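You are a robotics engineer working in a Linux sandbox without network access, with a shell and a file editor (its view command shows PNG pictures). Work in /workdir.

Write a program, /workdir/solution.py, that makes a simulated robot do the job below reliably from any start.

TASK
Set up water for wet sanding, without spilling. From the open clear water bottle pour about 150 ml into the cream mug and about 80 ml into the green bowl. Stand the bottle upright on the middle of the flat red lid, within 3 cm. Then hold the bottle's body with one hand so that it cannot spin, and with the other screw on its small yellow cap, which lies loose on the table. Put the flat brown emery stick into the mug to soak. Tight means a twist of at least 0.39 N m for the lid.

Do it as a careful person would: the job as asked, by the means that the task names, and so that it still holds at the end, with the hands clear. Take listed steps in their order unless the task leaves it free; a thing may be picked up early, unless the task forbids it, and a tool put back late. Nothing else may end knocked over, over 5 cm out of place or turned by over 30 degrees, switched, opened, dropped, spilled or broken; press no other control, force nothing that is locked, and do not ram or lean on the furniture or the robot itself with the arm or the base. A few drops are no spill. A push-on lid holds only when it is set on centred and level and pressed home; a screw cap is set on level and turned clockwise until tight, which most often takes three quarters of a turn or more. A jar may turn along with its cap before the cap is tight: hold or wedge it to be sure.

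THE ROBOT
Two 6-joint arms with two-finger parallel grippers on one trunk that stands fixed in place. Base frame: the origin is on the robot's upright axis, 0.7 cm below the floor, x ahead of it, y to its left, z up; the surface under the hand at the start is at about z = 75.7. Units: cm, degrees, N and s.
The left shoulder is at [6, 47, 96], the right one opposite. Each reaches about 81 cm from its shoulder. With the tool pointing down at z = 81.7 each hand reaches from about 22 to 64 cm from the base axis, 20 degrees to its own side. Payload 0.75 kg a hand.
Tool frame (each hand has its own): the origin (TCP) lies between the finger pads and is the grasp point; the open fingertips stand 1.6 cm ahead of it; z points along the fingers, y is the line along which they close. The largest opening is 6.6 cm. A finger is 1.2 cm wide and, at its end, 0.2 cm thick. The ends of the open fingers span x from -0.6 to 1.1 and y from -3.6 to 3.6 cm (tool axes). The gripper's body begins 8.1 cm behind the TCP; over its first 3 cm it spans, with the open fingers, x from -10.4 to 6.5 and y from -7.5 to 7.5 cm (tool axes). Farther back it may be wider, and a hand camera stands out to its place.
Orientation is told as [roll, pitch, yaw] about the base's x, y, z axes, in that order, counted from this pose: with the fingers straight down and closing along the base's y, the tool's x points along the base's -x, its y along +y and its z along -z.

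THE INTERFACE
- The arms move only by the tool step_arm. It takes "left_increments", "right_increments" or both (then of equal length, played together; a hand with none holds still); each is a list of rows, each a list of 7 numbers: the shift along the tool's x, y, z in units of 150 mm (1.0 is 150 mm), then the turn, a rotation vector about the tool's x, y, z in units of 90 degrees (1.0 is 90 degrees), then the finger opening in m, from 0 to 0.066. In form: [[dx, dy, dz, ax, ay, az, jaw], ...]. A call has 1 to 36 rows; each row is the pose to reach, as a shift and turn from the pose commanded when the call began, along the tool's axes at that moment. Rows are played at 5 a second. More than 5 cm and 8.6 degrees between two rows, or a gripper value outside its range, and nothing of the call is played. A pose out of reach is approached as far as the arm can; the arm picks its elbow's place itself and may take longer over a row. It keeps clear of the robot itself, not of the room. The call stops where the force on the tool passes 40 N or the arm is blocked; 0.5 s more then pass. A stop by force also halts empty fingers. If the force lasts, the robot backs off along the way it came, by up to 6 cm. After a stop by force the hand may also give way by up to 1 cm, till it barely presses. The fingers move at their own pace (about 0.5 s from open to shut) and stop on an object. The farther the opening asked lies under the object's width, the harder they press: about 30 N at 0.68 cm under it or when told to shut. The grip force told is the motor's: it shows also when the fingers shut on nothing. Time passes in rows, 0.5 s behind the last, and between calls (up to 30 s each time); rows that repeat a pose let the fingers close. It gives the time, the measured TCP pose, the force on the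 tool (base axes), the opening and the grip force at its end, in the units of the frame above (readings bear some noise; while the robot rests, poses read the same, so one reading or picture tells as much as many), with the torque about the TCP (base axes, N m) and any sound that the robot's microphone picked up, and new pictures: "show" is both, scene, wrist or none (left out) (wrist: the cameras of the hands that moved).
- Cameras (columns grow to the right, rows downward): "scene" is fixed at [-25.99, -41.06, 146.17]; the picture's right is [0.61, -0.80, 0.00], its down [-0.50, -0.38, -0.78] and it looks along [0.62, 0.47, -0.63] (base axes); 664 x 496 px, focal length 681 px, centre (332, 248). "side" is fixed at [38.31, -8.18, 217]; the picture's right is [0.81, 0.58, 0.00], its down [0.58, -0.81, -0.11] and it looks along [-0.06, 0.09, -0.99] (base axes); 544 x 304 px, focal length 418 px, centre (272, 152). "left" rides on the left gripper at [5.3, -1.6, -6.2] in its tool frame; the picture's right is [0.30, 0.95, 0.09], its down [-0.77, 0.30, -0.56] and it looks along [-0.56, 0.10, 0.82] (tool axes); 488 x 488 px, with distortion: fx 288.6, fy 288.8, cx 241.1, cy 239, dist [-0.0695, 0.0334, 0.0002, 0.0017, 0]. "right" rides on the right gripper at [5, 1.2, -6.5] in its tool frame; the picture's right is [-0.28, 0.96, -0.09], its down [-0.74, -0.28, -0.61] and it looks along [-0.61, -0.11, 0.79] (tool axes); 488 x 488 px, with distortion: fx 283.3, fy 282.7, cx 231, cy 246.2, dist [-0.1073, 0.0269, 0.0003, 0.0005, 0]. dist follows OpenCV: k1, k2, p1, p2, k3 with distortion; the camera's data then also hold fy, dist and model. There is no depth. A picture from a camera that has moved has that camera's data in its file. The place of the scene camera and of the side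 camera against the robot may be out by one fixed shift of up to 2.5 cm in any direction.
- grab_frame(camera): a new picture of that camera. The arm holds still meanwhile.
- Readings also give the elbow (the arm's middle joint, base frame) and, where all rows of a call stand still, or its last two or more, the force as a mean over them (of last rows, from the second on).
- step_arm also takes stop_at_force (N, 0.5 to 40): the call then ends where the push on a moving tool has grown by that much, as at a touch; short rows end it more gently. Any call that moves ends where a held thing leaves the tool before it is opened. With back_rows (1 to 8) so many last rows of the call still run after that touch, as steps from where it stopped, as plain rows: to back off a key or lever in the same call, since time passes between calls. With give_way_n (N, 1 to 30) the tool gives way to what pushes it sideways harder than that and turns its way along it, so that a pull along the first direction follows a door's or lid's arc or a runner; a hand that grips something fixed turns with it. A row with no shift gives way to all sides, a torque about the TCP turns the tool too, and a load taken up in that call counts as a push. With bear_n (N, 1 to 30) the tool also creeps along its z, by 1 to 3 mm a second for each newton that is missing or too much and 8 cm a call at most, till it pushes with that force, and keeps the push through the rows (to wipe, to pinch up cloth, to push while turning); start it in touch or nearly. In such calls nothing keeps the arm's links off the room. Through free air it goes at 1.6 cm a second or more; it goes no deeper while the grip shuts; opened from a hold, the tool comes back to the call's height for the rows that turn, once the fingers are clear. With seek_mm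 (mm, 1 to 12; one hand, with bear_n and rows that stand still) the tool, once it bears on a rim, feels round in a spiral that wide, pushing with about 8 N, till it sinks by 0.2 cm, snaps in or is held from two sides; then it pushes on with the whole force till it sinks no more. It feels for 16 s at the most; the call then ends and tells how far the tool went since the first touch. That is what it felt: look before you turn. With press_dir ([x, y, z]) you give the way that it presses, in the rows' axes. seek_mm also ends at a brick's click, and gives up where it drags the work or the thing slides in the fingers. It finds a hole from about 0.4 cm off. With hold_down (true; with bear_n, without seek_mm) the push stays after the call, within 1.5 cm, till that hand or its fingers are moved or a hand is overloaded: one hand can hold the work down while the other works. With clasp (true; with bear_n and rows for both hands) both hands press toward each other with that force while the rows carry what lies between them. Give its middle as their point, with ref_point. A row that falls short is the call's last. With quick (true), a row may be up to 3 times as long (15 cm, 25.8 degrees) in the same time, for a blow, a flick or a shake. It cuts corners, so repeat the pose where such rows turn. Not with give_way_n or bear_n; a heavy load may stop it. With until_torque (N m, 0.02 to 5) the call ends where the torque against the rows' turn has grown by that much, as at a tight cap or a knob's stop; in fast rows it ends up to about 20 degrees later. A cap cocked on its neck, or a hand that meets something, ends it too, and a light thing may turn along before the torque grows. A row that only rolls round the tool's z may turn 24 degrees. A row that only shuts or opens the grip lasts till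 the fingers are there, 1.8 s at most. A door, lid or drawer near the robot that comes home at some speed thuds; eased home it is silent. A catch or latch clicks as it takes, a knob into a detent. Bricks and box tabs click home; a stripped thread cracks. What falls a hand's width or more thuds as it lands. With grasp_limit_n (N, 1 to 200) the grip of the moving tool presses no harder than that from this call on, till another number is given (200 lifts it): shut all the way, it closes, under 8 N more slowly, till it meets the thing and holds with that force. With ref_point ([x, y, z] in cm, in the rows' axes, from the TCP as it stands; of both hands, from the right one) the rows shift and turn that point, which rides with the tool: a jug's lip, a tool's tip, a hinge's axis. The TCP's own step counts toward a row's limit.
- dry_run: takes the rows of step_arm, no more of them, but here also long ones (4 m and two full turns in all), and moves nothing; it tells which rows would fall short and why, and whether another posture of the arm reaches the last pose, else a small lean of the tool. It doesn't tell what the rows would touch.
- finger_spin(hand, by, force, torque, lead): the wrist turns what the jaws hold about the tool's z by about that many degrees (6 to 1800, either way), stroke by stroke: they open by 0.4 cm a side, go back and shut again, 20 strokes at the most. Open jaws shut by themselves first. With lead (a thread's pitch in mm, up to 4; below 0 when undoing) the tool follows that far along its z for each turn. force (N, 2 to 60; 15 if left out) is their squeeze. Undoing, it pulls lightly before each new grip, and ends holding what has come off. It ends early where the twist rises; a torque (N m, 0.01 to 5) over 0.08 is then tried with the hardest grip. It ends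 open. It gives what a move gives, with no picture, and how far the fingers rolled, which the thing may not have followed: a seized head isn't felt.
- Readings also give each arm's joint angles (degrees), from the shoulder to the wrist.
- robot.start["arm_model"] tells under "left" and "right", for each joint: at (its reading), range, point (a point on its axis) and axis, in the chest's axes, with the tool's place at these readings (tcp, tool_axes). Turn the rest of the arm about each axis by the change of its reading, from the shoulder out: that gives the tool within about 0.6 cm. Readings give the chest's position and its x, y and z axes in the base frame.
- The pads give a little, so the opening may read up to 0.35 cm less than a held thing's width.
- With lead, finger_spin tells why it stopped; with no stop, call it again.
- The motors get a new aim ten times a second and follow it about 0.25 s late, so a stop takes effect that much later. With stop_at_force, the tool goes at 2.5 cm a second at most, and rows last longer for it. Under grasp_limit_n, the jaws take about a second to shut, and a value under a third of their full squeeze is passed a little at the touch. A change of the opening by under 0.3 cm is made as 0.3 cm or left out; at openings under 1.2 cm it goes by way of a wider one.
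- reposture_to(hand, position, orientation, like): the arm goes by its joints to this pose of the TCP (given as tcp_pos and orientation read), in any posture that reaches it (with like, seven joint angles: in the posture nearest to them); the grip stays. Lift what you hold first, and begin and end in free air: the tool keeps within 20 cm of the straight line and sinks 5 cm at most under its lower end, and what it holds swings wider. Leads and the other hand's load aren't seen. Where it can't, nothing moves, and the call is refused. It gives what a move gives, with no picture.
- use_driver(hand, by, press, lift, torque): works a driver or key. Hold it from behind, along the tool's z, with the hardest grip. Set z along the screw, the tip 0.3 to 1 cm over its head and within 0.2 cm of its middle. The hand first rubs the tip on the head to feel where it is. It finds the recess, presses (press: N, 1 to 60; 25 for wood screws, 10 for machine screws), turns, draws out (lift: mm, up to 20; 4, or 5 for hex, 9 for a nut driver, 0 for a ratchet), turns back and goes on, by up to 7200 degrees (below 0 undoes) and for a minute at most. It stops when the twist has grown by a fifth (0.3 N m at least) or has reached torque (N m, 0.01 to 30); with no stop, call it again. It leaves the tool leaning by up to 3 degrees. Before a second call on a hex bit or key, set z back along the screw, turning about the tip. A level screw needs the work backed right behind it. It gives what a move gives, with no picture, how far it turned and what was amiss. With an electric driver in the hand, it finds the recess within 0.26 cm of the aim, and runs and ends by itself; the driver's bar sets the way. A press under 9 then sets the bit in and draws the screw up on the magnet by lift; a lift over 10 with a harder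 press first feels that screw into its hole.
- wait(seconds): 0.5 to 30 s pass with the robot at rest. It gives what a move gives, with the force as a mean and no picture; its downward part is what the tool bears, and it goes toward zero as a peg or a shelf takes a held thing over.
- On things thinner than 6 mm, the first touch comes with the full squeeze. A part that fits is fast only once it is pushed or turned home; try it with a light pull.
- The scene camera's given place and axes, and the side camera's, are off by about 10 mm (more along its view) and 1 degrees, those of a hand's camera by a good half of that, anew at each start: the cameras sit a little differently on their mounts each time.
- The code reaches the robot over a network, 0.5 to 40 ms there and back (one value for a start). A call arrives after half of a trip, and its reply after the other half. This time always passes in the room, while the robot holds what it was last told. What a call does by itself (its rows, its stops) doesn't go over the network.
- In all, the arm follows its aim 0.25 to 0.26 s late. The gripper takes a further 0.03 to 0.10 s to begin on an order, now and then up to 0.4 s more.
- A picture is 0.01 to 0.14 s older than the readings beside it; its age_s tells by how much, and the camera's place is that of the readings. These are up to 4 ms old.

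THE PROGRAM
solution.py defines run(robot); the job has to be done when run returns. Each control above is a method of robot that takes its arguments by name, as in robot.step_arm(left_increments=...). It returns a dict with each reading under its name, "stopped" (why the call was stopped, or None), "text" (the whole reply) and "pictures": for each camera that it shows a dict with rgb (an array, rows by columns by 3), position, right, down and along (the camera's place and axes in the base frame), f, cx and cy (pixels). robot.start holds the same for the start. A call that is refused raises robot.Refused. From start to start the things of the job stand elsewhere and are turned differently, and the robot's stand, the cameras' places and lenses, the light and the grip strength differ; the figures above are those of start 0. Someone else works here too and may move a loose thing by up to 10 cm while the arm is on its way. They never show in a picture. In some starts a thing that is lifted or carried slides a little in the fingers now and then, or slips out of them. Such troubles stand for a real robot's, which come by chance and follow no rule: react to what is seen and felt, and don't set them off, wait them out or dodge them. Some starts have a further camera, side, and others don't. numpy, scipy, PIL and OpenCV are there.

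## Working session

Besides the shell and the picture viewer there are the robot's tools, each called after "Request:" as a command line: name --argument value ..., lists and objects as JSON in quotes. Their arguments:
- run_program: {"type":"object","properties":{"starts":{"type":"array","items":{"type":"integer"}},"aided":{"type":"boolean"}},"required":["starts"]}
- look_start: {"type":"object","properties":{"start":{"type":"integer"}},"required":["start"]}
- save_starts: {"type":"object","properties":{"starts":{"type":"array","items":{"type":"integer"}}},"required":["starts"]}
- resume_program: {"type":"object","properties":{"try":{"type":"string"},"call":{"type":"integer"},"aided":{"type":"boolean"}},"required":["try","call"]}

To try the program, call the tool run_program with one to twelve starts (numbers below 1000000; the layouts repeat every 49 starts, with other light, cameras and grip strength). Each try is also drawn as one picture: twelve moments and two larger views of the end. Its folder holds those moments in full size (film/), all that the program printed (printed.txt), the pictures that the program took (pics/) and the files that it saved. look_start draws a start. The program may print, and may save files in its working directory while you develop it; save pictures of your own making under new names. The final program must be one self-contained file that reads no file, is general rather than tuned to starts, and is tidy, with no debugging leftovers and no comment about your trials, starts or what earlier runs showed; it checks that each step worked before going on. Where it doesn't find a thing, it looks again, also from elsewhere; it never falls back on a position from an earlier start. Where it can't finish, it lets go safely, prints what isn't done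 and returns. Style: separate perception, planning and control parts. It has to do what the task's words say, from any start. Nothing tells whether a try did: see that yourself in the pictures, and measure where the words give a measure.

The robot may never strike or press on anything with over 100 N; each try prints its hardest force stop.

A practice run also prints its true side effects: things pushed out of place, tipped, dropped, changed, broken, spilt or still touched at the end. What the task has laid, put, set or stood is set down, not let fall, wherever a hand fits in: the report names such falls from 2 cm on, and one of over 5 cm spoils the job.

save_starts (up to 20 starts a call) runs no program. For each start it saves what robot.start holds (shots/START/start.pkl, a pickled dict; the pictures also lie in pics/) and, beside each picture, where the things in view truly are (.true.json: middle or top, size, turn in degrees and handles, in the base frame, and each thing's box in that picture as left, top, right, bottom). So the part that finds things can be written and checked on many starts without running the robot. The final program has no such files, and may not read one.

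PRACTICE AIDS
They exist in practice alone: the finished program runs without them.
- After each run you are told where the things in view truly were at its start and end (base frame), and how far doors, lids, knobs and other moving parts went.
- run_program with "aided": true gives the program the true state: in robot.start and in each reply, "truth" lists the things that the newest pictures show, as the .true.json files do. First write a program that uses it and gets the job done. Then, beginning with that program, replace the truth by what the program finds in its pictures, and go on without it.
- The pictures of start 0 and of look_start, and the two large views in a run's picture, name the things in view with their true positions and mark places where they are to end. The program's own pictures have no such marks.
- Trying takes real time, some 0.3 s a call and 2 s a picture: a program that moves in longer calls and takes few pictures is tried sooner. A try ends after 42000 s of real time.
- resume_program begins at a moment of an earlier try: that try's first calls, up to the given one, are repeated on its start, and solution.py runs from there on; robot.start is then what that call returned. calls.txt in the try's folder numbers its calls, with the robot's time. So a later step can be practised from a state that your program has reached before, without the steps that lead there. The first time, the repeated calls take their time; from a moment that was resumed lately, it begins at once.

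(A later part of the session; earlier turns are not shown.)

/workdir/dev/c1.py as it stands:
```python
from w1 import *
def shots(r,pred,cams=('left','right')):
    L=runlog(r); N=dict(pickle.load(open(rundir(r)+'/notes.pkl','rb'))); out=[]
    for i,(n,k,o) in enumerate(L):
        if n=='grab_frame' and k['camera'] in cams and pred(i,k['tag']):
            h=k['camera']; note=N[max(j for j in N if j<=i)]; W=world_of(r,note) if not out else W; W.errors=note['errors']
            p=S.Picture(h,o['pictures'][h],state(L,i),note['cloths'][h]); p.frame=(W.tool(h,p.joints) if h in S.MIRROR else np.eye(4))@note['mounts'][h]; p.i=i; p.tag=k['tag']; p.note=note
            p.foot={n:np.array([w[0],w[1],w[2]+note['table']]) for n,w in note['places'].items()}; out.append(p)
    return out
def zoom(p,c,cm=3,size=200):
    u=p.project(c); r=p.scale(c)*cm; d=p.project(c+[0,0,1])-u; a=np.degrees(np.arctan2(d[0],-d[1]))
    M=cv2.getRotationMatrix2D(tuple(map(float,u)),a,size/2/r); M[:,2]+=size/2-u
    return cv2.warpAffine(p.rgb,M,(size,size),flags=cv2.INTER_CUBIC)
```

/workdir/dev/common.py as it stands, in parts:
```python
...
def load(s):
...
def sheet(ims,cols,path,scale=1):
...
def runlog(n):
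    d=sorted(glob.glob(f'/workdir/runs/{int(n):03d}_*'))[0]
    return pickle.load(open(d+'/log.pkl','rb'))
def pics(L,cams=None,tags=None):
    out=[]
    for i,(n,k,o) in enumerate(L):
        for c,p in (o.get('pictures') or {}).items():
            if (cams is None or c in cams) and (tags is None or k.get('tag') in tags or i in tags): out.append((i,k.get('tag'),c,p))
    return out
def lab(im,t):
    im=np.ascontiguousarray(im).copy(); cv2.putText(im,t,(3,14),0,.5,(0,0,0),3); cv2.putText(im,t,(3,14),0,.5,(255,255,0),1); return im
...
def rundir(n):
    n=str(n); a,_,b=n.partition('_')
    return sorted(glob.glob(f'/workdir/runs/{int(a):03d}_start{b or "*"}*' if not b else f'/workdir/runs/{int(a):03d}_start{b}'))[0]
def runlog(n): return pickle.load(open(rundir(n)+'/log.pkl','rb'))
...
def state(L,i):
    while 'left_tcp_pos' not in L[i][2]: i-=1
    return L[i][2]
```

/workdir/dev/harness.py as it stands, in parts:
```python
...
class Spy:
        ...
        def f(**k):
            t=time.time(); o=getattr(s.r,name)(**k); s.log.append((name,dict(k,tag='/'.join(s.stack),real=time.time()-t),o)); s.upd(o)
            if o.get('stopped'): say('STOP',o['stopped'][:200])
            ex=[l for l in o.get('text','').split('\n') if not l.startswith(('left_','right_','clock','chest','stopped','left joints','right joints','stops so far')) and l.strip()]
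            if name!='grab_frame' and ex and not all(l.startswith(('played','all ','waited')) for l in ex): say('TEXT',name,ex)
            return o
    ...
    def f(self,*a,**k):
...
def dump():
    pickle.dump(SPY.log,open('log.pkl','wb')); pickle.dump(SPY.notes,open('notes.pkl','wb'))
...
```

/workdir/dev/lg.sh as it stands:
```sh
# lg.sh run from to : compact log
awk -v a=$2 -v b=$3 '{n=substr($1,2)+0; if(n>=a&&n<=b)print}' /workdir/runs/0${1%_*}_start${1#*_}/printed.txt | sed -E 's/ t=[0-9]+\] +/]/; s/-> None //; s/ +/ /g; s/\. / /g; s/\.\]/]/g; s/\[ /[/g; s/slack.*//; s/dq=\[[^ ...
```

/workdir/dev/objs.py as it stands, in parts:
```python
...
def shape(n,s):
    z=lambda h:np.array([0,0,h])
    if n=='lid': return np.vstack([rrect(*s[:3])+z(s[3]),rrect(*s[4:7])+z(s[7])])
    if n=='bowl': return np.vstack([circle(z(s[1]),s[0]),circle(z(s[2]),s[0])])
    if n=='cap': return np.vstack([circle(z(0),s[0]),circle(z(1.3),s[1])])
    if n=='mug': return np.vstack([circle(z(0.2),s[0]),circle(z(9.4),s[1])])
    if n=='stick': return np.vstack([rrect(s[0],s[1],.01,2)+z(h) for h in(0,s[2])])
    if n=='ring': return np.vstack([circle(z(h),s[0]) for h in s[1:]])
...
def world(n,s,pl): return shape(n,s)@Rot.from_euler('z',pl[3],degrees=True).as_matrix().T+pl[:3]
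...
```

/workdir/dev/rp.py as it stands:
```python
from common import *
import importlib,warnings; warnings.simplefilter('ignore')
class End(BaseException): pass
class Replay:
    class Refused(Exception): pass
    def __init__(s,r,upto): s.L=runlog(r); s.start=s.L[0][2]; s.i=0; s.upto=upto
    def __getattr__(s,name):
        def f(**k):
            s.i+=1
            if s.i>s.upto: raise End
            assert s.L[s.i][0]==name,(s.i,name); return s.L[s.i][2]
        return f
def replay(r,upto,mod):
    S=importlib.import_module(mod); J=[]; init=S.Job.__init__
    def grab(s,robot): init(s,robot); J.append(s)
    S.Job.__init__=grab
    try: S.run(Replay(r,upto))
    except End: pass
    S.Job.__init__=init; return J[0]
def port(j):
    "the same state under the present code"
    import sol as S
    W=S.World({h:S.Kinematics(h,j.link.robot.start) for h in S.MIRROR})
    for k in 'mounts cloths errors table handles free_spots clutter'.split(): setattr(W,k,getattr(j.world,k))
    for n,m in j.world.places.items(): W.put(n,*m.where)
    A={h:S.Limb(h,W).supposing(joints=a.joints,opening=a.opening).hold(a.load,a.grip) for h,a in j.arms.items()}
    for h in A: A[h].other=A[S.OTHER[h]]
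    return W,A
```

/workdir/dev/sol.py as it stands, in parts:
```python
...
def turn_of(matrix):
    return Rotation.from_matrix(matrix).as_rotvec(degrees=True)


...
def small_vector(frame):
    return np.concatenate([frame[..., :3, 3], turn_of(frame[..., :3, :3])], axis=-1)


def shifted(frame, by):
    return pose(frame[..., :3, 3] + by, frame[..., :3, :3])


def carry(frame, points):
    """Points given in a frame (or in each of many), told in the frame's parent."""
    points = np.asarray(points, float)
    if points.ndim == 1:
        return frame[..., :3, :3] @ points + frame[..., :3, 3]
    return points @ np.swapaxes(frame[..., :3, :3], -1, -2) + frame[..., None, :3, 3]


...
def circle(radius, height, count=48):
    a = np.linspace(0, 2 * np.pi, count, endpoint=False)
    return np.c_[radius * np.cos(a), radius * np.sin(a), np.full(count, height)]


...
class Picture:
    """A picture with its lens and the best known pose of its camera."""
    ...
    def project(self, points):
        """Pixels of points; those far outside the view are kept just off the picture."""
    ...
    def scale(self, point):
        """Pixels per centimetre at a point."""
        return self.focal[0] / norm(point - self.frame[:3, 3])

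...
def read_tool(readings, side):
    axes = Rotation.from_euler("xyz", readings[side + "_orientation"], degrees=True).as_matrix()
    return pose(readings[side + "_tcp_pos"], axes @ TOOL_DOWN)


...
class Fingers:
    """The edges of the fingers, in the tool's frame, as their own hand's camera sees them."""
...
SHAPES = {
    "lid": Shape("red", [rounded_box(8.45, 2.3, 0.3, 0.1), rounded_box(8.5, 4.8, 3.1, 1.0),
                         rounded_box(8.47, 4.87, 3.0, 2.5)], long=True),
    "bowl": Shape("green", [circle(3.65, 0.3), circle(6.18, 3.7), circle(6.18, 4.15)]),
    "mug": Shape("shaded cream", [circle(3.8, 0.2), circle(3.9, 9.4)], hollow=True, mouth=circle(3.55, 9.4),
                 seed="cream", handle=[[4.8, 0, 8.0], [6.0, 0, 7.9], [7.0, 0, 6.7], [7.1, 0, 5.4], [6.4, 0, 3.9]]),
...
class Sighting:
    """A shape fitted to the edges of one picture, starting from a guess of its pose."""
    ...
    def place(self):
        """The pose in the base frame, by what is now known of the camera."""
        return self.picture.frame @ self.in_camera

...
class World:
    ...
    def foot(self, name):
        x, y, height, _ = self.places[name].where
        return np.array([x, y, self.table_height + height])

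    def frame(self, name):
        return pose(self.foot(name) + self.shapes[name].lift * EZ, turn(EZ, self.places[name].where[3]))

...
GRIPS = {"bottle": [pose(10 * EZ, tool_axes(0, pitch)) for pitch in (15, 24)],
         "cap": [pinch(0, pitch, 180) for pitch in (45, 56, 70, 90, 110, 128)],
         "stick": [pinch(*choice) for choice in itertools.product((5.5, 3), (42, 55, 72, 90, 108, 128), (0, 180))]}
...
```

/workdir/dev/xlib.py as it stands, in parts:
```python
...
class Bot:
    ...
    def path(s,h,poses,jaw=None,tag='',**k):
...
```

View /tmp/a.png

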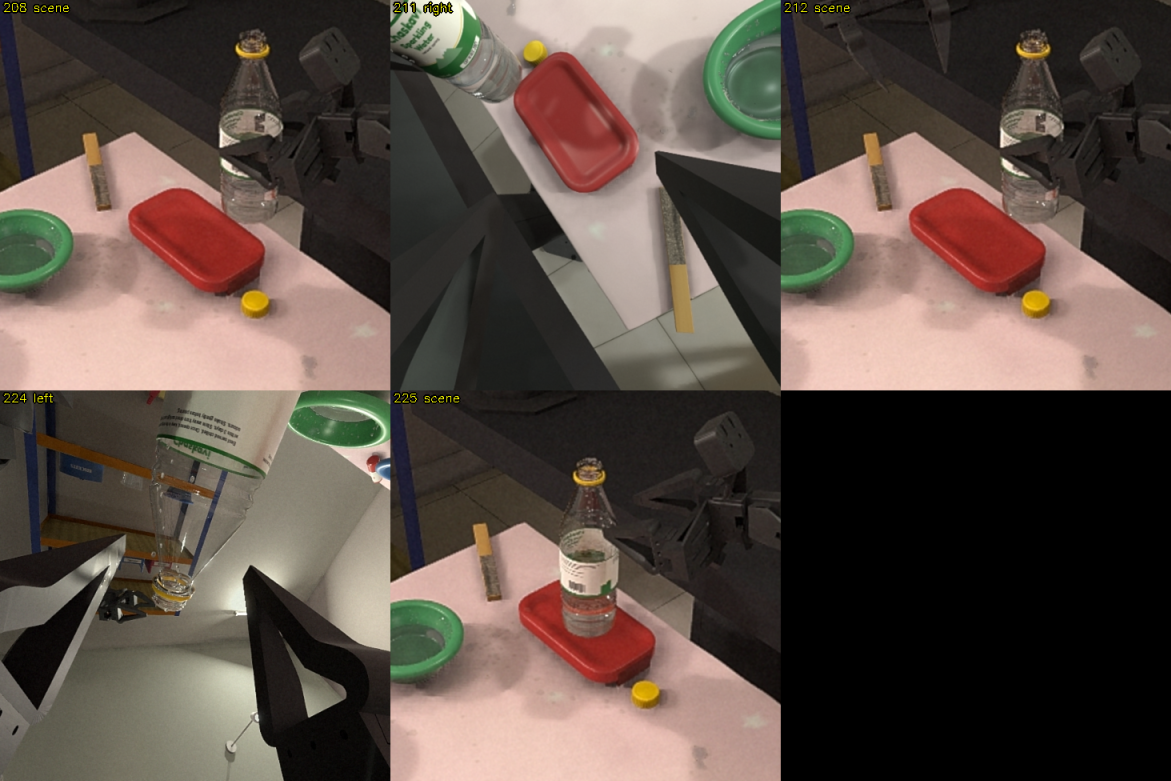

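```bash
cd /workdir/dev; python3 - <<'EOF'
from c1 import *
P=shots('20_168',lambda i,t:i in(207,208,224,225,226),('left','right','scene','side'))
ims=[]
N=dict(pickle.load(open(rundir('20_168')+'/notes.pkl','rb')))
for k in sorted(N):
    g=N[k]['grips']['left']
    if g[0]=='bottle' and k<230: print(k,g[1][:3,3],S.turn_of(g[1][:3,:3]@S.GRIPS['bottle'][0][:3,:3].T))
for p in P:
    im=p.rgb.copy()
    if p.source in('scene','side'):
        for c,col in ((p.foot['lid']+[0,0,2.3],(0,255,255)),(np.array([32.6,-5.9,77.4]),(0,255,0))):
            for r,z in ((2.9,0),(1.6,19.85)): cv2.polylines(im,[p.project(c+S.circle(r,z)).round().astype(np.int32)],True,col,1)
        p.rgb=im; im=zoom(p,p.foot['lid']+[0,0,8],18,488)
    ims.append(lab(im,f'{p.i} {p.source}'))
sheet(ims,3,'/tmp/a.png',0.8)
L=runlog('20_168'); print([(i,o['left_opening']) for i,(n,k,o) in enumerate(L[:225]) if 'left_opening' in o and i>0 and abs(o['left_opening']-state(L,i-1)['left_opening'])>.03])
EOF
```

```text
42 [-0.87  0.03  8.91] [-1.17  1.14 -0.  ]
46 [-0.87  0.03  8.91] [-1.17  1.14 -0.  ]
49 [-0.87  0.03  8.91] [-1.17  1.14 -0.  ]
143 [-0.87  0.03  8.93] [-1.22  0.69 -0.01]
147 [-0.87  0.03  8.93] [-1.22  0.69 -0.01]
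150 [-0.87  0.03  8.93] [-1.22  0.69 -0.01]
209 [-0.8   0.02  8.99] [-0.92  0.24 -0.01]
213 [-0.8   0.02  8.99] [-0.92  0.24 -0.01]
[(37, 5.38), (38, 5.34), (39, 5.38), (129, 5.34), (220, 5.31), (221, 6.59)]
```

View /tmp/a.png

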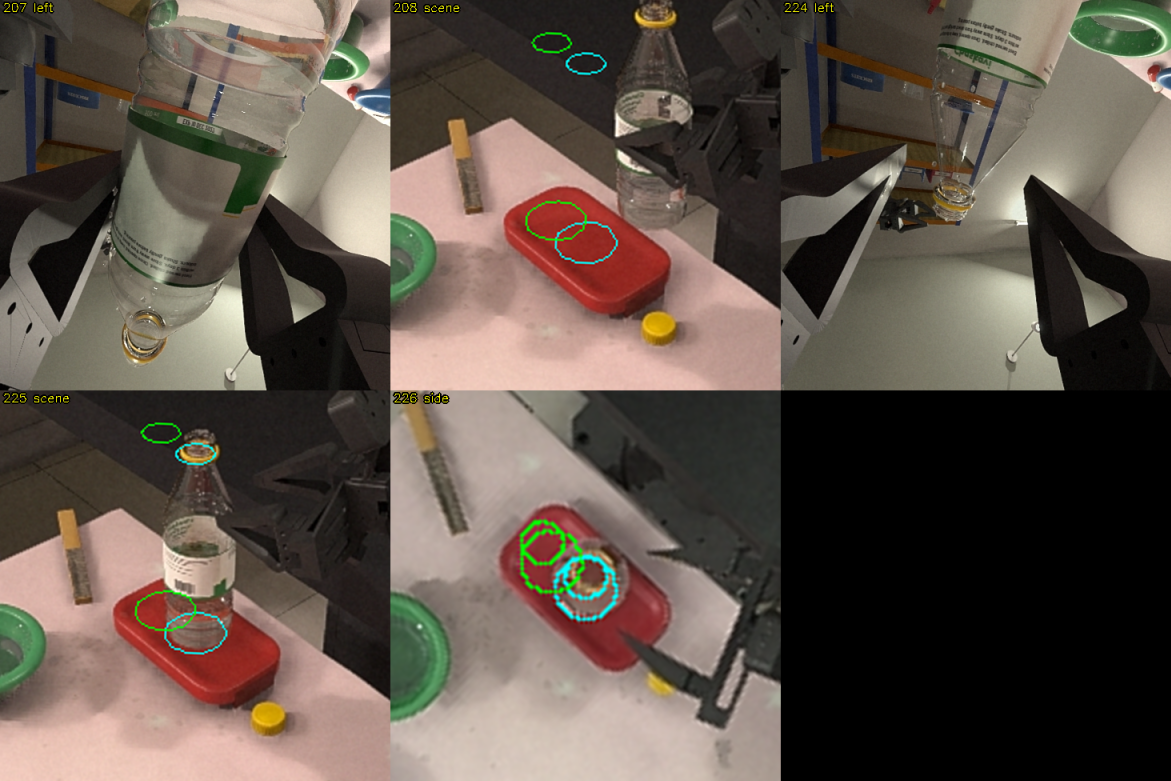

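Request:
save_starts --starts '[168,153,152,143,144,110,149,158,108,122,107,115]'

```text
shots/168: start.pkl, pics/000_scene.true.json, pics/000_right.true.json, pics/000_left.true.json, pics/000_side.true.json
shots/153: start.pkl, pics/000_scene.true.json, pics/000_right.true.json, pics/000_left.true.json, pics/000_side.true.json
shots/152: start.pkl, pics/000_scene.true.json, pics/000_right.true.json, pics/000_left.true.json, pics/000_side.true.json
shots/143: start.pkl, pics/000_scene.true.json, pics/000_right.true.json, pics/000_left.true.json, pics/000_side.true.json
shots/144: start.pkl, pics/000_scene.true.json, pics/000_right.true.json, pics/000_left.true.json, pics/000_side.true.json
shots/110: start.pkl, pics/000_scene.true.json, pics/000_right.true.json, pics/000_left.true.json, pics/000_side.true.json
shots/149: start.pkl, pics/000_scene.true.json, pics/000_right.true.json, pics/000_left.true.json, pics/000_side.true.json
shots/158: start.pkl, pics/000_scene.true.json, pics/000_right.true.json, pics/000_left.true.json, pics/000_side.true.json
shots/108: start.pkl, pics/000_scene.true.json, pics/000_right.true.json, pics/000_left.true.json, pics/000_side.true.json
shots/122: start.pkl, pics/000_scene.true.json, pics/000_right.true.json, pics/000_left.true.json, pics/000_side.true.json
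shots/107: start.pkl, pics/000_scene.true.json, pics/000_right.true.json, pics/000_left.true.json, pics/000_side.true.json
shots/115: start.pkl, pics/000_scene.true.json, pics/000_right.true.json, pics/000_left.true.json, pics/000_side.true.json
```

```bash
cd /workdir/dev; python3 - <<'EOF'
from common import *
for s in [168, 153, 152, 143, 144, 110, 149, 158, 108, 122, 107, 115]:
    st,tr,_=load(s); N=pickle.load(open(rundir(f'20_{s}')+'/notes.pkl','rb')); n=N[0][1]
    print(s,'table %.2f'%n['table'],tr['lid']['foot_top_z'][0],' '.join(f"{k}{tr[k]['size']}" for k in ('bottle','cap') if k in tr), 'bottle err',n['places']['bottle'][:2]-tr['bottle']['centre'][:2] if 'bottle' in tr else '')
EOF
sh lg.sh 20_168 20 43 'take\(|bring'
```

```text
168 table 74.83 76.5 bottle[6.4, 6.4, 21.3] cap[3.2, 3.2, 1.3] bottle err [ 0.67 -0.74]
153 table 75.61 76.6 bottle[6.4, 6.4, 21.3] cap[3.2, 3.2, 1.3] bottle err [-0.22 -0.06]
152 table 75.32 76.4 bottle[6.4, 6.4, 21.3] cap[3.2, 3.2, 1.3] bottle err [0.42 0.51]
143 table 74.31 75.2 bottle[6.4, 6.4, 21.3] cap[3.2, 3.2, 1.3] bottle err [-0.01 -0.18]
144 table 74.53 75.5 bottle[6.4, 6.4, 21.3] cap[3.2, 3.2, 1.3] bottle err [0.07 0.  ]
110 table 76.05 77.0 bottle[6.4, 6.4, 21.3] bottle err [-0.45 -0.11]
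149 table 75.14 76.2 bottle[6.4, 6.4, 21.3] cap[3.2, 3.2, 1.3] bottle err [-0.15 -0.23]
158 table 74.98 76.0 bottle[6.4, 6.4, 21.3] cap[3.2, 3.2, 1.3] bottle err [-0.23  0.5 ]
108 table 75.77 77.0 bottle[6.4, 6.4, 21.3] cap[3.2, 3.2, 1.3] bottle err [-0.08  0.27]
122 table 74.25 75.2 bottle[6.4, 6.4, 21.3] cap[3.2, 3.2, 1.3] bottle err [0.54 0.13]
107 table 75.50 76.4 bottle[6.4, 6.4, 21.3] cap[3.2, 3.2, 1.3] bottle err [0.24 0.27]
115 table 75.12 76.1 bottle[6.4, 6.4, 21.3] cap[3.2, 3.2, 1.3] bottle err [-0.1  -0.22]
[21]r travel([50.7 -13.8 88 -4.6 90.5 -35.1])  q=[50 -14 88 -5 91 -35] F=[9.9, 9.0, 7.9] jaw=6.59 0.0 
[23]r travel([-12.3 22 75.4 45.3 112.7 24.4])  q=[-12 21 76 45 113 24] F=[-18.2, 4.9, -5.5] jaw=6.59 0.1 
[25]r travel([10 -35 115 45.1 40 24.1])  q=[10 -34 115 45 40 24] F=[11.4, -2.3, 8.3] jaw=6.59 0.0 
[27]survey() bottle [43.4 -1.4 74.8] le8ri8si6; cpu 7.8
[27]make_room()
[27]pour(mug)
[27]pick_up(bottle, (5.7 left #0))
[27]reach(left, bottle, (5.7 left #0), 6.60)
[28]l travel([41.2 27.1 113.6 -46.9 -39.3 25.5])  q=[42 27 114 -47 -39 25] F=[-8.5, 5.8, 5.2] jaw=6.59 0.1 
[31]glance(left, bottle) -> True bottle [43.3 -1.4 74.9] le8sc5si6; 
[32]l line([43.3 -1.4 91.9]) err=[0.09 0.1 0.04] [0.2 0.1 -0.1] q=[45 34 100 -48 -33 31] F=[-11.3, 12.6, 3.6] jaw=6.59 0.0 
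[33]glance(left, bottle) -> True bottle [43.3 -1.9 75 ] le6; 
[34]l line([43.3 -1.9 92 ]) err=[0.15 0.02 -0.06] [0.3 0.2 0.5] q=[46 34 99 -47 -32 31] F=[-10.1, 13.2, 4.7] jaw=6.59 0.1 
[35]l line([43.3 -1.9 85 ]) err=[-0.04 -0.14 0.14] [-0.5 -0.2 0.1] q=[46 44 98 -40 -39 21] F=[-11.0, 9.9, 8.3] jaw=6.59 0.1 
[36]l line([43.3 -1.9 85 ]) err=[0.01 -0.05 0.03] [-0 -0.1 -0.1] q=[45 44 98 -41 -39 22] F=[-10.9, 10.4, 5.8] jaw=6.59 0.0 
[36]reach(left, bottle, (5.7 left #0), 6.60) -> True 
[37]l set_jaw(0, 5) q=[45 44 98 -41 -38 22] F=[-7.0, 8.6, 7.3] jaw=5.38 18.2 
[37]grasp(left, bottle) grip [-0.02 0 9.88] 
[38]l line([43.5 -1.8 91.9]) err=[-0.08 0.09 -0.43] [0.3 0.4 -0.3] q=[45 34 99 -49 -32 32] F=[9.8, -10.6, -15.1] jaw=5.34 18.7 
[39]l travel([0.5 23.1 138.5 -18.7 -52.3 -50.6])  q=[1 23 138 -19 -52 -50] F=[3.1, -0.8, 3.4] jaw=5.38 18.9 
[42]glance(left, mug) -> False bottle [43.3 -1.9 75.1] ; 
[42]find(mug)
[43]r travel([52.6 49.6 69.5 101.6 26.4 58.5])  q=[53 49 69 101 26 59] F=[-11.0, -16.4, 6.5] jaw=6.59 0.0 
```

```bash
cd /workdir/dev; cat > sn.py <<'EOF'
"snapshots of a job's state in an earlier run, usable under the present code"
from rp import *
import io,os
def snapshot(r,upto,mod=None):
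    mod=mod or 'sol%03d'%int(r.split('_')[0]); path=f'/workdir/snaps/{r}_{upto}.pkl'
    if os.path.exists(path): return path
    j=replay(r,upto,mod); M=importlib.import_module(mod); os.makedirs('/workdir/snaps',exist_ok=True)
    class P(pickle.Pickler):
        def persistent_id(s,o):
            if isinstance(o,Replay): return 'robot'
            if isinstance(o,M.Shape): return next((k for k,v in M.SHAPES.items() if v is o),None) or next(k for k,v in vars(M).items() if v is o)
    for p in list(j.world.slack)+list(j.world.newest.values()): p.tints.clear()
    P(open(path,'wb')).dump(j); return path
def restore(r,upto,robot=None):
    import sol as S
    class U(pickle.Unpickler):
        def persistent_load(s,k): return robot if k=='robot' else S.SHAPES.get(k) or getattr(S,k)
        def find_class(s,m,n): return getattr(S,n) if m.startswith('sol') else super().find_class(m,n)
    return U(open(snapshot(r,upto),'rb')).load()
def outline(s,cm=3,size=300,col=(0,255,255)):
    "zoomed picture of a sighting with its fitted outline"
    import sol as S
    p=s.picture; F=s.place; u=p.project(F[:3,3]); r=p.scale(F[:3,3])*cm; d=p.project(F[:3,3]+[0,0,1])-u
    M=cv2.getRotationMatrix2D(tuple(map(float,u)),np.degrees(np.arctan2(d[0],-d[1])),size/2/r); M[:,2]+=size/2-u
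    im=cv2.warpAffine(p.rgb,M,(size,size),flags=cv2.INTER_CUBIC); pts,_=s.shape.outline(p,F)
    for q in p.project(S.carry(F,pts))@M[:,:2].T+M[:,2]: cv2.circle(im,tuple((q*16).round().astype(int).tolist()),14,col,-1,cv2.LINE_AA,4)
    return im
EOF
python3 - <<'EOF'
from sn import *
import sol as S
j=restore('20_168',227); W=j.world
ims=[]
for m in W.marks:
    if m.name=='bottle':
        for s in m.sightings:
            if s.picture.source in('left',):
                d=np.linalg.norm(s.in_camera[:3,3]); print(m.where,s.picture.source,s.place[:3,3],round(d,1),round(s.cover,2),round(s.fit,2))
                if d<30: ims.append(lab(outline(s,3,380),f'{d:.1f}'))
print(W.errors, W.newest['left'].focal, W.mounts['left'][:3,3])
sheet(ims,3,'/tmp/a.png')
print(load(168)[1]['bottle'])
EOF
```

```text
[43.42 -1.41 -0.   -0.  ] left [43.76 -1.55 94.46] 32.4 0.68 0.7
[43.42 -1.41 -0.   -0.  ] left [43.37 -1.6  94.56] 29.2 0.79 0.79
[43.42 -1.41 -0.   -0.  ] left [43.36 -1.4  94.74] 29.9 0.89 0.89
[43.42 -1.41 -0.   -0.  ] left [43.36 -1.49 94.54] 23.9 0.76 0.88
[43.42 -1.41 -0.   -0.  ] left [43.46 -1.41 94.65] 44.1 0.79 0.79
[43.35 -1.4   0.05  0.  ] left [43.76 -2.49 95.65] 16.3 0.82 0.82
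[43.33 -1.86  0.23 -0.  ] left [43.49 -2.22 95.39] 11.1 0.55 0.55
[32.64 -5.94  2.15 -0.  ] left [32.29 -5.21 96.49] 17.0 0.61 0.61
[[-0.35  0.68 -1.43  2.73 -2.6   1.73 -0.39  0.48  0.55  0.11  0.48  0.   -0.45 -0.58 -0.28 -0.53  1.36 -0.87]
 [-1.59  0.06 -0.4   2.71  0.71 -0.54  0.29 -0.49 -0.44  0.01  0.19 -0.   -0.19  0.07  0.2   0.07  0.18 -0.23]
 [ 0.    0.    0.    0.    0.    0.    0.    0.    0.    0.    0.    0.   -1.84  2.72  0.85 -0.1   0.85  0.29]
 [ 0.    0.    0.    0.    0.    0.    0.    0.    0.    0.    0.    0.    0.47 -0.77  2.51 -0.81  0.3   0.29]] [255.9 255.4] [ 4.98 -0.95 -6.5 ]
{'name': 'water bottle', 'centre': [42.7, -0.7, 86.1], 'size': [6.4, 6.4, 21.3], 'yaw': -4.0, 'tilt': 0, 'foot_top_z': [75.5, 96.8], 'box': [109, 159, 169, 205]}
```

View /tmp/a.png

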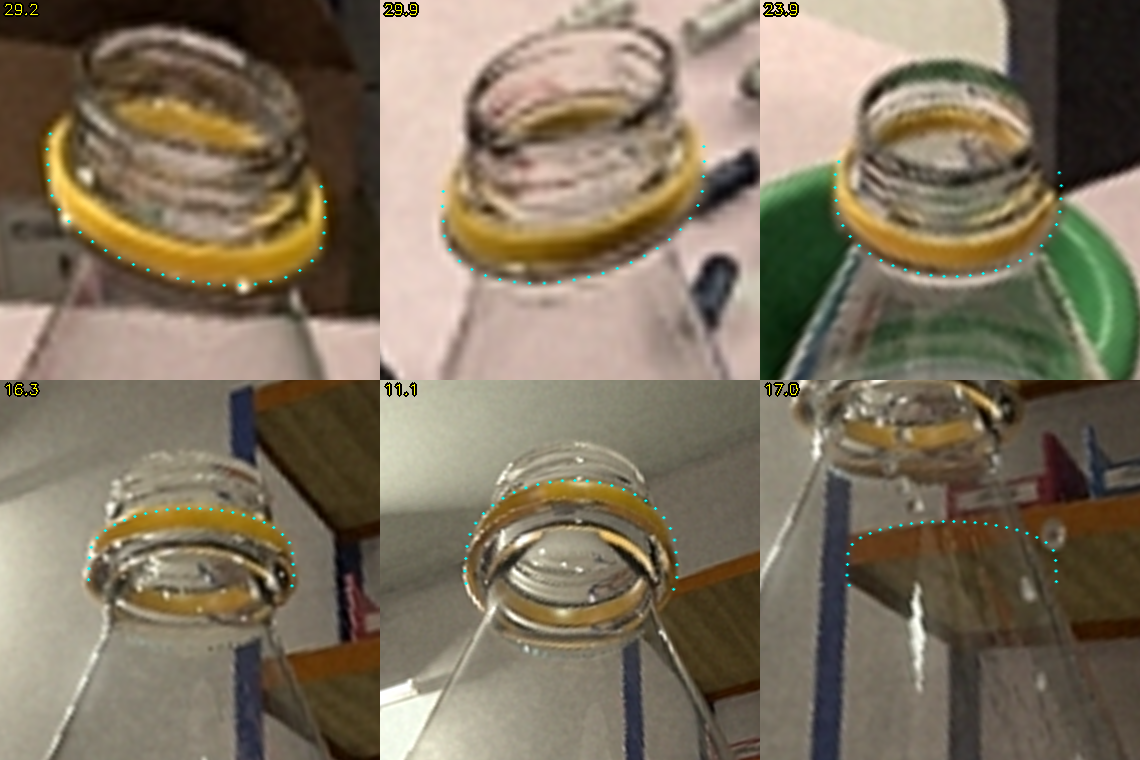

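```bash
cd /workdir/dev; python3 - <<'EOF'
from sn import *
import sol as S
j=restore('20_168',227); W=j.world
for s in W.fingers: print(s.picture.source,round(s.fit,2),S.small_vector(np.linalg.inv(W.mounts[s.picture.source])@np.linalg.inv(s.in_camera)))
L=runlog('20_168'); ims=[]
for i,t,c,d in pics(L[:28],('left',))[:3]:
    p=S.Picture(c,d,state(L,i)); T=S.read_tool(state(L,i),c); im=p.rgb.copy()
    for q in p.project(S.carry(T,S.Fingers(p.jaw).points)): cv2.circle(im,tuple(q.round().astype(int).tolist()),1,(0,255,255),-1)
    ims.append(lab(im,str(i)))
sheet(ims,3,'/tmp/a.png',.8)
EOF
```

```text
right 0.98 [-0.17  0.06  0.21  0.02  0.04 -0.28]
left 0.75 [-0.32 -0.48 -0.2   0.26  0.37 -1.14]
left 0.79 [-0.4  -0.48 -0.22  0.15  0.75 -1.35]
left 0.72 [-0.39 -0.46 -0.24  0.11  0.67 -1.4 ]
left 0.81 [-0.01 -0.01 -1.43 -0.03  0.33  0.12]
left 0.77 [-0.39 -0.48 -0.25 -0.01  0.68 -1.33]
right 0.85 [-0.18  0.08  0.2   0.18  0.09 -0.3 ]
right 0.86 [-0.17  0.08  0.2   0.12  0.1  -0.26]
right 0.84 [-0.17  0.08  0.19  0.12  0.07 -0.3 ]
right 0.9 [-0.19  0.08  0.2   0.19  0.18 -0.26]
```

View /tmp/a.png

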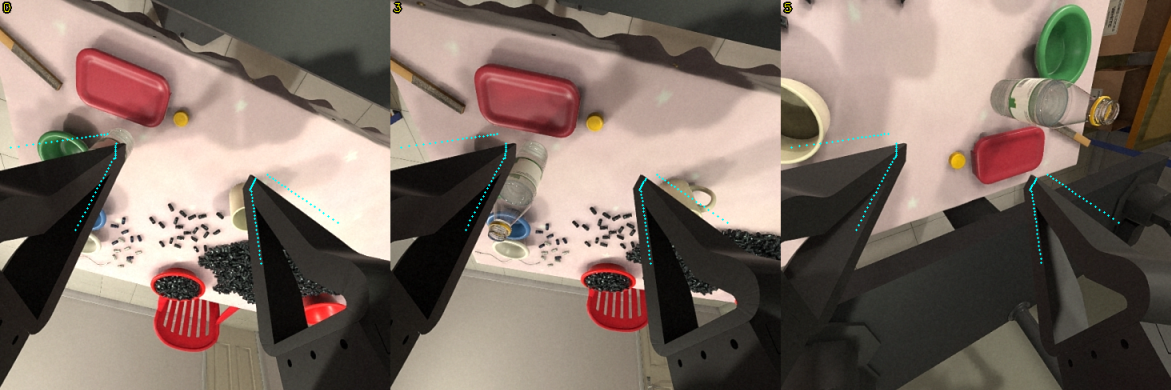

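```bash
cd /workdir/dev; cat > g1.py <<'EOF'
from common import *
import sol as S, sys
from numpy.linalg import inv
def fits(d,st,c,zs=(0,-.8,.8,-1.6,1.6)):
    p=S.Picture(c,d,st); T=S.read_tool(st,c); M=inv(T)@p.frame; out=[]
    for z in zs:
        s=S.Sighting(p,S.Fingers(p.jaw),S.shifted(T,-z*p.frame[:3,2]),36); out.append((s.fit,S.small_vector(inv(M)@inv(s.in_camera))))
    return out
if __name__=='__main__':
    B=[]
    for s in sorted(int(x.split('/')[-1]) for x in glob.glob('/workdir/shots/*')):
        st=load(s)[0]
        for c in S.MIRROR:
            F=fits(st['pictures'][c],st,c); b=max(F,key=lambda f:f[0]); B.append([b[0],*b[1]])
            if np.abs(b[1]-F[0][1])[:3].max()>.12 or b[0]<.8: print(s,c,'now',round(F[0][0],2),F[0][1],'best',round(b[0],2),b[1])
    B=np.array(B); print(B.mean(0),B.std(0),B.min(0),B.max(0))
EOF
python3 g1.py
```

```text
1 left now 0.69 [-0.05 -1.1   0.32  0.17 -0.2  -0.25] best 0.69 [-0.05 -1.1   0.32  0.17 -0.2  -0.25]
3 left now 0.69 [ 0.13 -0.31 -0.4  -0.22  0.13 -0.27] best 0.71 [ 0.14 -0.31 -0.41 -0.28  0.05 -0.3 ]
5 left now 0.66 [ 0.25  0.63  0.33  0.01 -0.37  1.25] best 0.88 [-0.14  0.29  1.24 -0.07  0.02  0.44]
7 right now 0.72 [ 0.37 -0.4  -0.37 -0.35  0.25 -1.04] best 0.92 [ 0.53 -0.12 -1.01  0.3   0.16 -0.24]
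8 left now 0.71 [-0.72  0.38  0.1  -0.31 -0.11  0.63] best 0.77 [-0.76  0.33  0.29 -0.32 -0.03  0.48]
9 left now 0.75 [-0.08  0.19 -0.41  0.05  0.09 -0.7 ] best 0.75 [-0.08  0.19 -0.41  0.05  0.09 -0.7 ]
11 left now 0.77 [0.09 0.16 0.51 0.01 0.07 0.31] best 0.77 [0.09 0.16 0.51 0.01 0.07 0.31]
12 left now 0.63 [ 0.6  -0.04  0.62  0.38  0.19 -0.31] best 0.92 [ 0.73 -0.17  1.    0.26 -0.14  0.22]
14 left now 0.54 [ 0.26  0.2   0.26 -0.09  0.04  0.19] best 0.62 [-0.09 -0.08  1.31 -0.15 -0.04 -0.12]
15 right now 0.52 [-0.38  0.02  0.15 -0.14  0.23  0.34] best 0.98 [-0.52 -0.04  1.06 -0.19  0.17  0.38]
16 left now 0.71 [ 0.26 -0.08  0.21 -0.05 -0.26  0.08] best 0.8 [ 0.14 -0.26  0.61 -0.08 -0.12 -0.4 ]
17 left now 0.69 [ 0.02  0.53  0.14  0.21 -0.25  0.  ] best 0.86 [-0.13  0.31  0.73  0.26 -0.09 -0.69]
17 right now 0.46 [ 0.22  0.02  0.12 -0.1   0.03  0.09] best 0.93 [-0.28 -0.32  1.55 -0.3   0.09 -0.18]
20 left now 0.54 [ 1.08  0.56  0.28 -0.23  0.12  0.01] best 0.64 [ 0.45  0.11  2.08 -0.25 -0.09  0.07]
22 right now 0.78 [-0.16 -0.61 -0.58  0.02  0.14  0.07] best 0.79 [-0.17 -0.61 -0.59  0.03  0.17  0.08]
24 left now 0.64 [-0.38 -0.67 -0.1  -0.2   0.15  0.41] best 0.64 [-0.38 -0.67 -0.1  -0.2   0.15  0.41]
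25 left now 0.77 [-0.16  0.06 -0.59 -0.08 -0.01  0.13] best 0.78 [-0.14  0.07 -0.6  -0.09 -0.08  0.13]
26 left now 0.64 [-0.42  0.64  0.29 -0.16 -0.21  0.75] best 0.75 [-0.69  0.21  1.21 -0.28  0.12 -0.14]
27 right now 0.43 [-0.49  0.15 -0.06 -0.14  0.01 -0.02] best 0.59 [-0.06 -0.27  2.01 -0.08  0.14 -0.27]
29 left now 0.34 [ 0.66 -0.05  0.07 -0.1   0.12  0.15] best 0.86 [-0.19  0.98  1.02 -0.58 -0.1   0.53]
29 right now 0.67 [ 0.41 -0.24  0.6   0.2   0.29 -0.55] best 0.95 [ 0.54 -0.43  1.13  0.14  0.02  0.08]
30 right now 0.78 [ 0.24 -0.23  0.36 -0.23 -0.02  0.01] best 0.81 [-0.04 -0.44  1.   -0.2   0.46 -0.9 ]
31 right now 0.69 [-0.02  0.18  0.42  0.1  -0.31  0.66] best 0.96 [-0.27 -0.06  1.13 -0.18  0.   -0.13]
32 left now 0.8 [ 0.27  0.23 -0.29  0.29  0.01 -0.16] best 0.8 [ 0.27  0.23 -0.29  0.29  0.01 -0.16]
33 left now 0.78 [-0.16 -0.17 -0.63 -0.11  0.03 -0.03] best 0.78 [-0.16 -0.17 -0.63 -0.11  0.03 -0.03]
35 left now 0.79 [ 0.1   0.06 -0.17 -0.1   0.03  0.18] best 0.79 [ 0.1   0.06 -0.17 -0.1   0.03  0.18]
35 right now 0.67 [ 0.1  -0.08  0.71  0.23 -0.19  0.76] best 0.95 [-0.12 -0.2   1.17  0.04  0.1  -0.05]
37 left now 0.72 [-0.13 -0.24 -0.52  0.01  0.24  0.52] best 0.73 [-0.12 -0.23 -0.55  0.01  0.19  0.56]
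37 right now 0.65 [ 0.03 -0.08  0.47  0.2   0.22 -0.4 ] best 0.95 [ 0.19 -0.31  1.04  0.09  0.02  0.31]
38 right now 0.73 [-0.03  0.09  0.66  0.15  0.27 -0.37] best 0.91 [ 0.16 -0.04  1.15  0.32  0.18  0.26]
39 left now 0.69 [ 0.04 -0.08  0.44 -0.    0.07  0.02] best 0.7 [ 0.03 -0.08  0.44 -0.    0.11  0.02]
42 left now 0.72 [-0.53 -0.54 -0.45  0.05 -0.12 -0.07] best 0.73 [-0.52 -0.54 -0.46  0.04 -0.18 -0.08]
44 left now 0.75 [ 0.2   0.32  0.07 -0.3   0.05  0.15] best 0.75 [ 0.2   0.32  0.07 -0.3   0.05  0.15]
45 left now 0.74 [ 0.02  0.04 -0.33  0.25  0.03 -0.47] best 0.74 [ 0.02  0.04 -0.33  0.25  0.03 -0.47]
46 left now 0.73 [ 0.46 -0.3   0.07 -0.17 -0.03  0.33] best 0.73 [ 0.46 -0.3   0.07 -0.17 -0.03  0.33]
49 left now 0.67 [ 0.03 -0.21  0.28 -0.13 -0.    0.05] best 0.85 [ 0.27  0.12 -0.87 -0.15 -0.01  0.03]
50 left now 0.54 [-0.05  0.02  0.26 -0.08  0.01  0.58] best 0.8 [-0.24 -0.18  0.95 -0.05  0.06  0.37]
52 left now 0.21 [-0.28 -0.07 -0.01  0.06  0.    0.02] best 0.71 [ 0.23 -0.29  1.91  0.33  0.04 -0.58]
53 left now 0.67 [ 0.53 -0.14 -0.09  0.29 -0.04 -0.32] best 0.69 [ 0.55 -0.14 -0.14  0.25 -0.1  -0.31]
53 right now 0.67 [ 0.15  0.39  0.43 -0.17 -0.02  0.7 ] best 0.96 [-0.02  0.22  0.95 -0.56  0.1   0.02]
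54 left now 0.33 [ 0.4  -0.76  0.12  0.07  0.    0.08] best 0.76 [ 0.26 -1.31  1.37  0.23  0.05 -0.04]
56 left now 0.72 [-0.02  0.2   0.06 -0.12 -0.04  0.27] best 0.72 [-0.02  0.2   0.06 -0.12 -0.04  0.27]
58 left now 0.68 [-0.28 -0.39 -0.04  0.22 -0.03 -0.23] best 0.68 [-0.28 -0.39 -0.04  0.22 -0.03 -0.23]
110 right now 0.81 [ 0.3   0.08 -0.34 -0.15  0.34 -0.7 ] best 0.91 [ 0.53  0.24 -0.82 -0.12  0.01  0.02]
115 left now 0.68 [ 0.75  0.12  0.47 -0.01 -0.05  0.21] best 0.68 [ 0.59 -0.04  0.86 -0.11  0.09 -0.46]
122 left now 0.53 [ 0.05 -0.47 -0.35 -0.06 -0.1  -0.28] best 0.55 [-0.27 -0.69  0.79 -0.03 -0.16 -0.24]
143 left now 0.55 [-0.31 -0.56  0.07  0.01  0.01  0.19] best 0.55 [-0.31 -0.56  0.07  0.01  0.01  0.19]
168 left now 0.75 [-0.32 -0.48 -0.2   0.26  0.37 -1.14] best 0.94 [ 0.06 -0.02 -1.47 -0.2   0.01  0.22]
[ 0.88 -0.02 -0.05  0.17 -0.02  0.01  0.03] [0.1  0.34 0.36 0.68 0.23 0.14 0.33] [ 0.55 -0.94 -1.31 -1.47 -0.66 -0.38 -0.9 ] [0.99 0.78 0.98 2.08 0.57 0.46 0.8 ]
```

```bash
cd /workdir/dev; python3 - <<'EOF'
from g1 import *
import time
S.Fingers.spread=np.array([1,1,1.5,0.7,0.7,0.7])
for r in sorted(glob.glob('/workdir/runs/0[12][790]_*')):
    if '010_' in r: continue
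    L=pickle.load(open(r+'/log.pkl','rb'))
    for c in S.MIRROR:
        t=time.time(); B=[max(fits(d,state(L,i),c,np.linspace(-2.1,2.1,7)),key=lambda f:f[0]) for i,t_,_,d in pics(L[:28],(c,))]
        V=np.array([b[1] for b in B]); m=np.median(V,0)
        print(r[-12:],c[0],m,' '.join(f'{b[0]*100:.0f}'+('!%.1f'%np.abs(b[1]-m)[:3].max() if np.abs(b[1]-m)[:3].max()>.12 else '') for b in B),'%.1f'%(time.time()-t))
EOF
```

```text
/017_start52 l [ 0.22 -0.3   1.96  0.32  0.07 -0.49] 72 83 44!1.2 60 53 78 1.5
/017_start52 r [-0.26 -0.05  0.86 -0.16 -0.07  0.03] 95 97 49!1.6 65!1.0 47 43!0.2 1.4
/017_start62 l [-0.13 -0.58 -0.25  0.12  0.05  0.03] 78 86 52!0.5 88 58 43!0.7 1.4
/017_start62 r [-0.38  0.02 -0.23 -0.1  -0.09  0.24] 98 91 56 72 28!0.8 70!0.4 1.4
/017_start68 l [ 0.09 -0.49  0.4   0.05  0.01 -0.24] 87 82 55 91 67 89 1.3
/017_start68 r [-0.23 -0.06  0.14 -0.44 -0.22  0.01] 98 85 80 92 89 57 1.3
/017_start77 l [-0.07 -0.1  -0.56 -0.01  0.11  0.24] 93 89 55!1.4 92 34!1.6 55!0.7 1.3
/017_start77 r [ 0.41  0.13  0.85 -0.2   0.12  0.11] 94 94 47 66 65!1.3 50!0.3 1.3
019_start100 l [ 0.04  0.13  1.08 -0.13  0.11 -0.12] 86 92 52 84 60 70!0.9 1.3
019_start100 r [-0.13 -0.13  1.47 -0.21  0.07  0.19] 96 92 71 88 47 69!1.1 1.3
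019_start103 l [ 0.18 -0.24  0.13  0.21  0.07  0.28] 78 88 79 72 67!0.7 74 1.3
019_start103 r [-0.08 -0.28  0.45 -0.14 -0.07  0.02] 98 71 67 67 85 76 1.3
019_start104 l [-0.03  0.31  0.23 -0.01 -0.1  -0.05] 87 89 54!1.5 73 55!0.4 72!1.9 1.3
019_start104 r [-0.29 -0.15 -0.27 -0.06  0.03  0.37] 91 91 50!1.0 49 96 62!1.0 1.3
019_start106 l [ 0.14  0.43  0.72  0.03  0.01 -0.  ] 71!0.2 89!0.1 54!0.1 71!0.1 30!1.0 93!0.1 1.3
019_start106 r [ 0.44  0.08 -0.5   0.18 -0.06  0.16] 98 96 54 64!1.2 60 73 1.2
019_start109 l [0.1  0.18 0.63 0.01 0.05 0.17] 80 81 55!1.1 91 61!0.6 55!1.0 1.3
019_start109 r [ 0.33 -0.17  0.35 -0.15  0.17  0.34] 98 87 66 52 71!0.4 85!0.6 1.3
019_start117 l [ 0.43 -0.39  0.39 -0.04 -0.04 -0.05] 88 88 83 61 98 59 1.3
019_start117 r [ 0.29 -0.57 -0.09  0.21  0.06  0.54] 89 87 54 91 63 73 1.3
019_start119 l [ 0.19 -0.63 -0.45 -0.02 -0.02  0.19] 86 84 53!0.6 58!0.6 91 61!0.1 1.3
019_start119 r [ 0.54 -0.32  0.3   0.08  0.11  0.17] 94 89 58!1.3 63 92 70!0.5 1.3
019_start136 l [ 0.57 -0.24  0.2   0.09  0.11 -0.21] 79 93 88 91 70 98 1.3
019_start136 r [ 0.68 -0.3   0.18  0.09  0.12  0.15] 97 35 85 89 66!0.8 65 1.3
020_start107 l [ 0.06 -0.01  0.35  0.13 -0.03 -0.03] 82 77 51!1.5 53 92 54!0.5 1.2
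020_start107 r [ 0.12  0.06  0.29 -0.13  0.17  0.09] 97 89 58!1.2 77 86 56!1.2 1.2
020_start108 l [ 0.05  0.24 -0.78 -0.27  0.    0.24] 89 82 75 88 84 66 1.3
020_start108 r [ 0.31  0.14 -0.16  0.03  0.04  0.21] 85 85 65 85 81 90 1.3
020_start110 l [ 0.45  0.26 -0.93 -0.15  0.08  0.14] 97 98 78 78 0.9
020_start110 r [ 0.52  0.26 -0.83 -0.12  0.02 -0.07] 92 90 85 91 81 73 89 1.6
020_start115 l [ 0.59 -0.04  0.87 -0.08  0.12 -0.27] 68 83 48!0.6 82 28!2.5 72 1.3
020_start115 r [-0.46  0.39  0.73  0.06 -0.25 -0.27] 95 82 60 47 86 49!1.1 1.3
020_start122 l [ 0.1  -0.45 -0.35 -0.04 -0.09 -0.2 ] 55!1.1 71 54!1.1 94 37!0.6 50!0.8 99 1.5
020_start122 r [-0.08 -0.41  0.55  0.32 -0.02  0.14] 98 91 59 68 99 67!0.8 1.3
020_start143 l [-0.37 -0.57  0.22 -0.03  0.05  0.05] 55 84 50!2.9 26!0.8 70 32!1.8 1.3
020_start143 r [-0.36 -0.33  0.21  0.22 -0.07  0.15] 95 98 49!0.4 49 90 37!0.3 1.3
020_start144 l [-0.77  0.31  0.53 -0.32  0.07 -0.37] 85 80 59!0.5 45!1.1 58!0.7 96 1.4
020_start144 r [0.12 0.23 0.06 0.07 0.17 0.04] 93 92 77 91 90 62 1.3
020_start149 l [-0.17  0.34 -0.85 -0.28 -0.27  0.37] 91 90 64 79!1.4 76 73 1.3
020_start149 r [ 0.07 -0.29  0.97  0.21  0.07  0.23] 99 85 54!0.2 51 88 57!0.6 1.3
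020_start152 l [-0.52  0.09  0.63 -0.37 -0.05  0.02] 86 95 58 84 57 62!0.6 1.2
020_start152 r [ 0.07 -0.8  -0.59 -0.02 -0.07 -0.26] 98!0.2 85!0.2 52!0.4 43!0.5 96!0.2 46!0.2 1.2
020_start153 l [-0.2   0.05  0.7   0.01  0.03  0.31] 89 86 60!1.5 51!1.5 69 68!1.4 1.3
020_start153 r [-0.56 -0.09 -0.45  0.06 -0.03 -0.04] 99 98 48!2.4 63 96 45!0.2 1.3
020_start158 l [ 0.05  0.18 -0.76 -0.19  0.08  0.16] 79 96 40 65!0.2 56!0.8 51!0.7 1.3
020_start158 r [ 0.13  0.47 -0.36 -0.27 -0.12 -0.35] 96 98 50!0.2 61 96 62!1.0 1.3
020_start168 l [ 0.05 -0.02 -1.47 -0.16  0.01  0.25] 94 94 62 76 82 91 1.3
020_start168 r [-0.15  0.06  0.24  0.03 -0.   -0.27] 98 86 88 58 84 90 1.3
```

Request:
save_starts --starts '[100,103,104,106,109,117,119,136,62,68,77,64,95]'

```text
shots/100: start.pkl, pics/000_scene.true.json, pics/000_right.true.json, pics/000_left.true.json, pics/000_side.true.json
shots/103: start.pkl, pics/000_scene.true.json, pics/000_right.true.json, pics/000_left.true.json, pics/000_side.true.json
shots/104: start.pkl, pics/000_scene.true.json, pics/000_right.true.json, pics/000_left.true.json, pics/000_side.true.json
shots/106: start.pkl, pics/000_scene.true.json, pics/000_right.true.json, pics/000_left.true.json, pics/000_side.true.json
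shots/109: start.pkl, pics/000_scene.true.json, pics/000_right.true.json, pics/000_left.true.json, pics/000_side.true.json
shots/117: start.pkl, pics/000_scene.true.json, pics/000_right.true.json, pics/000_left.true.json, pics/000_side.true.json
shots/119: start.pkl, pics/000_scene.true.json, pics/000_right.true.json, pics/000_left.true.json, pics/000_side.true.json
shots/136: start.pkl, pics/000_scene.true.json, pics/000_right.true.json, pics/000_left.true.json, pics/000_side.true.json
shots/62: start.pkl, pics/000_scene.true.json, pics/000_right.true.json, pics/000_left.true.json, pics/000_side.true.json
shots/68: start.pkl, pics/000_scene.true.json, pics/000_right.true.json, pics/000_left.true.json, pics/000_side.true.json
shots/77: start.pkl, pics/000_scene.true.json, pics/000_right.true.json, pics/000_left.true.json, pics/000_side.true.json
shots/64: start.pkl, pics/000_scene.true.json, pics/000_right.true.json, pics/000_left.true.json, pics/000_side.true.json
shots/95: start.pkl, pics/000_scene.true.json, pics/000_right.true.json, pics/000_left.true.json, pics/000_side.true.json
```

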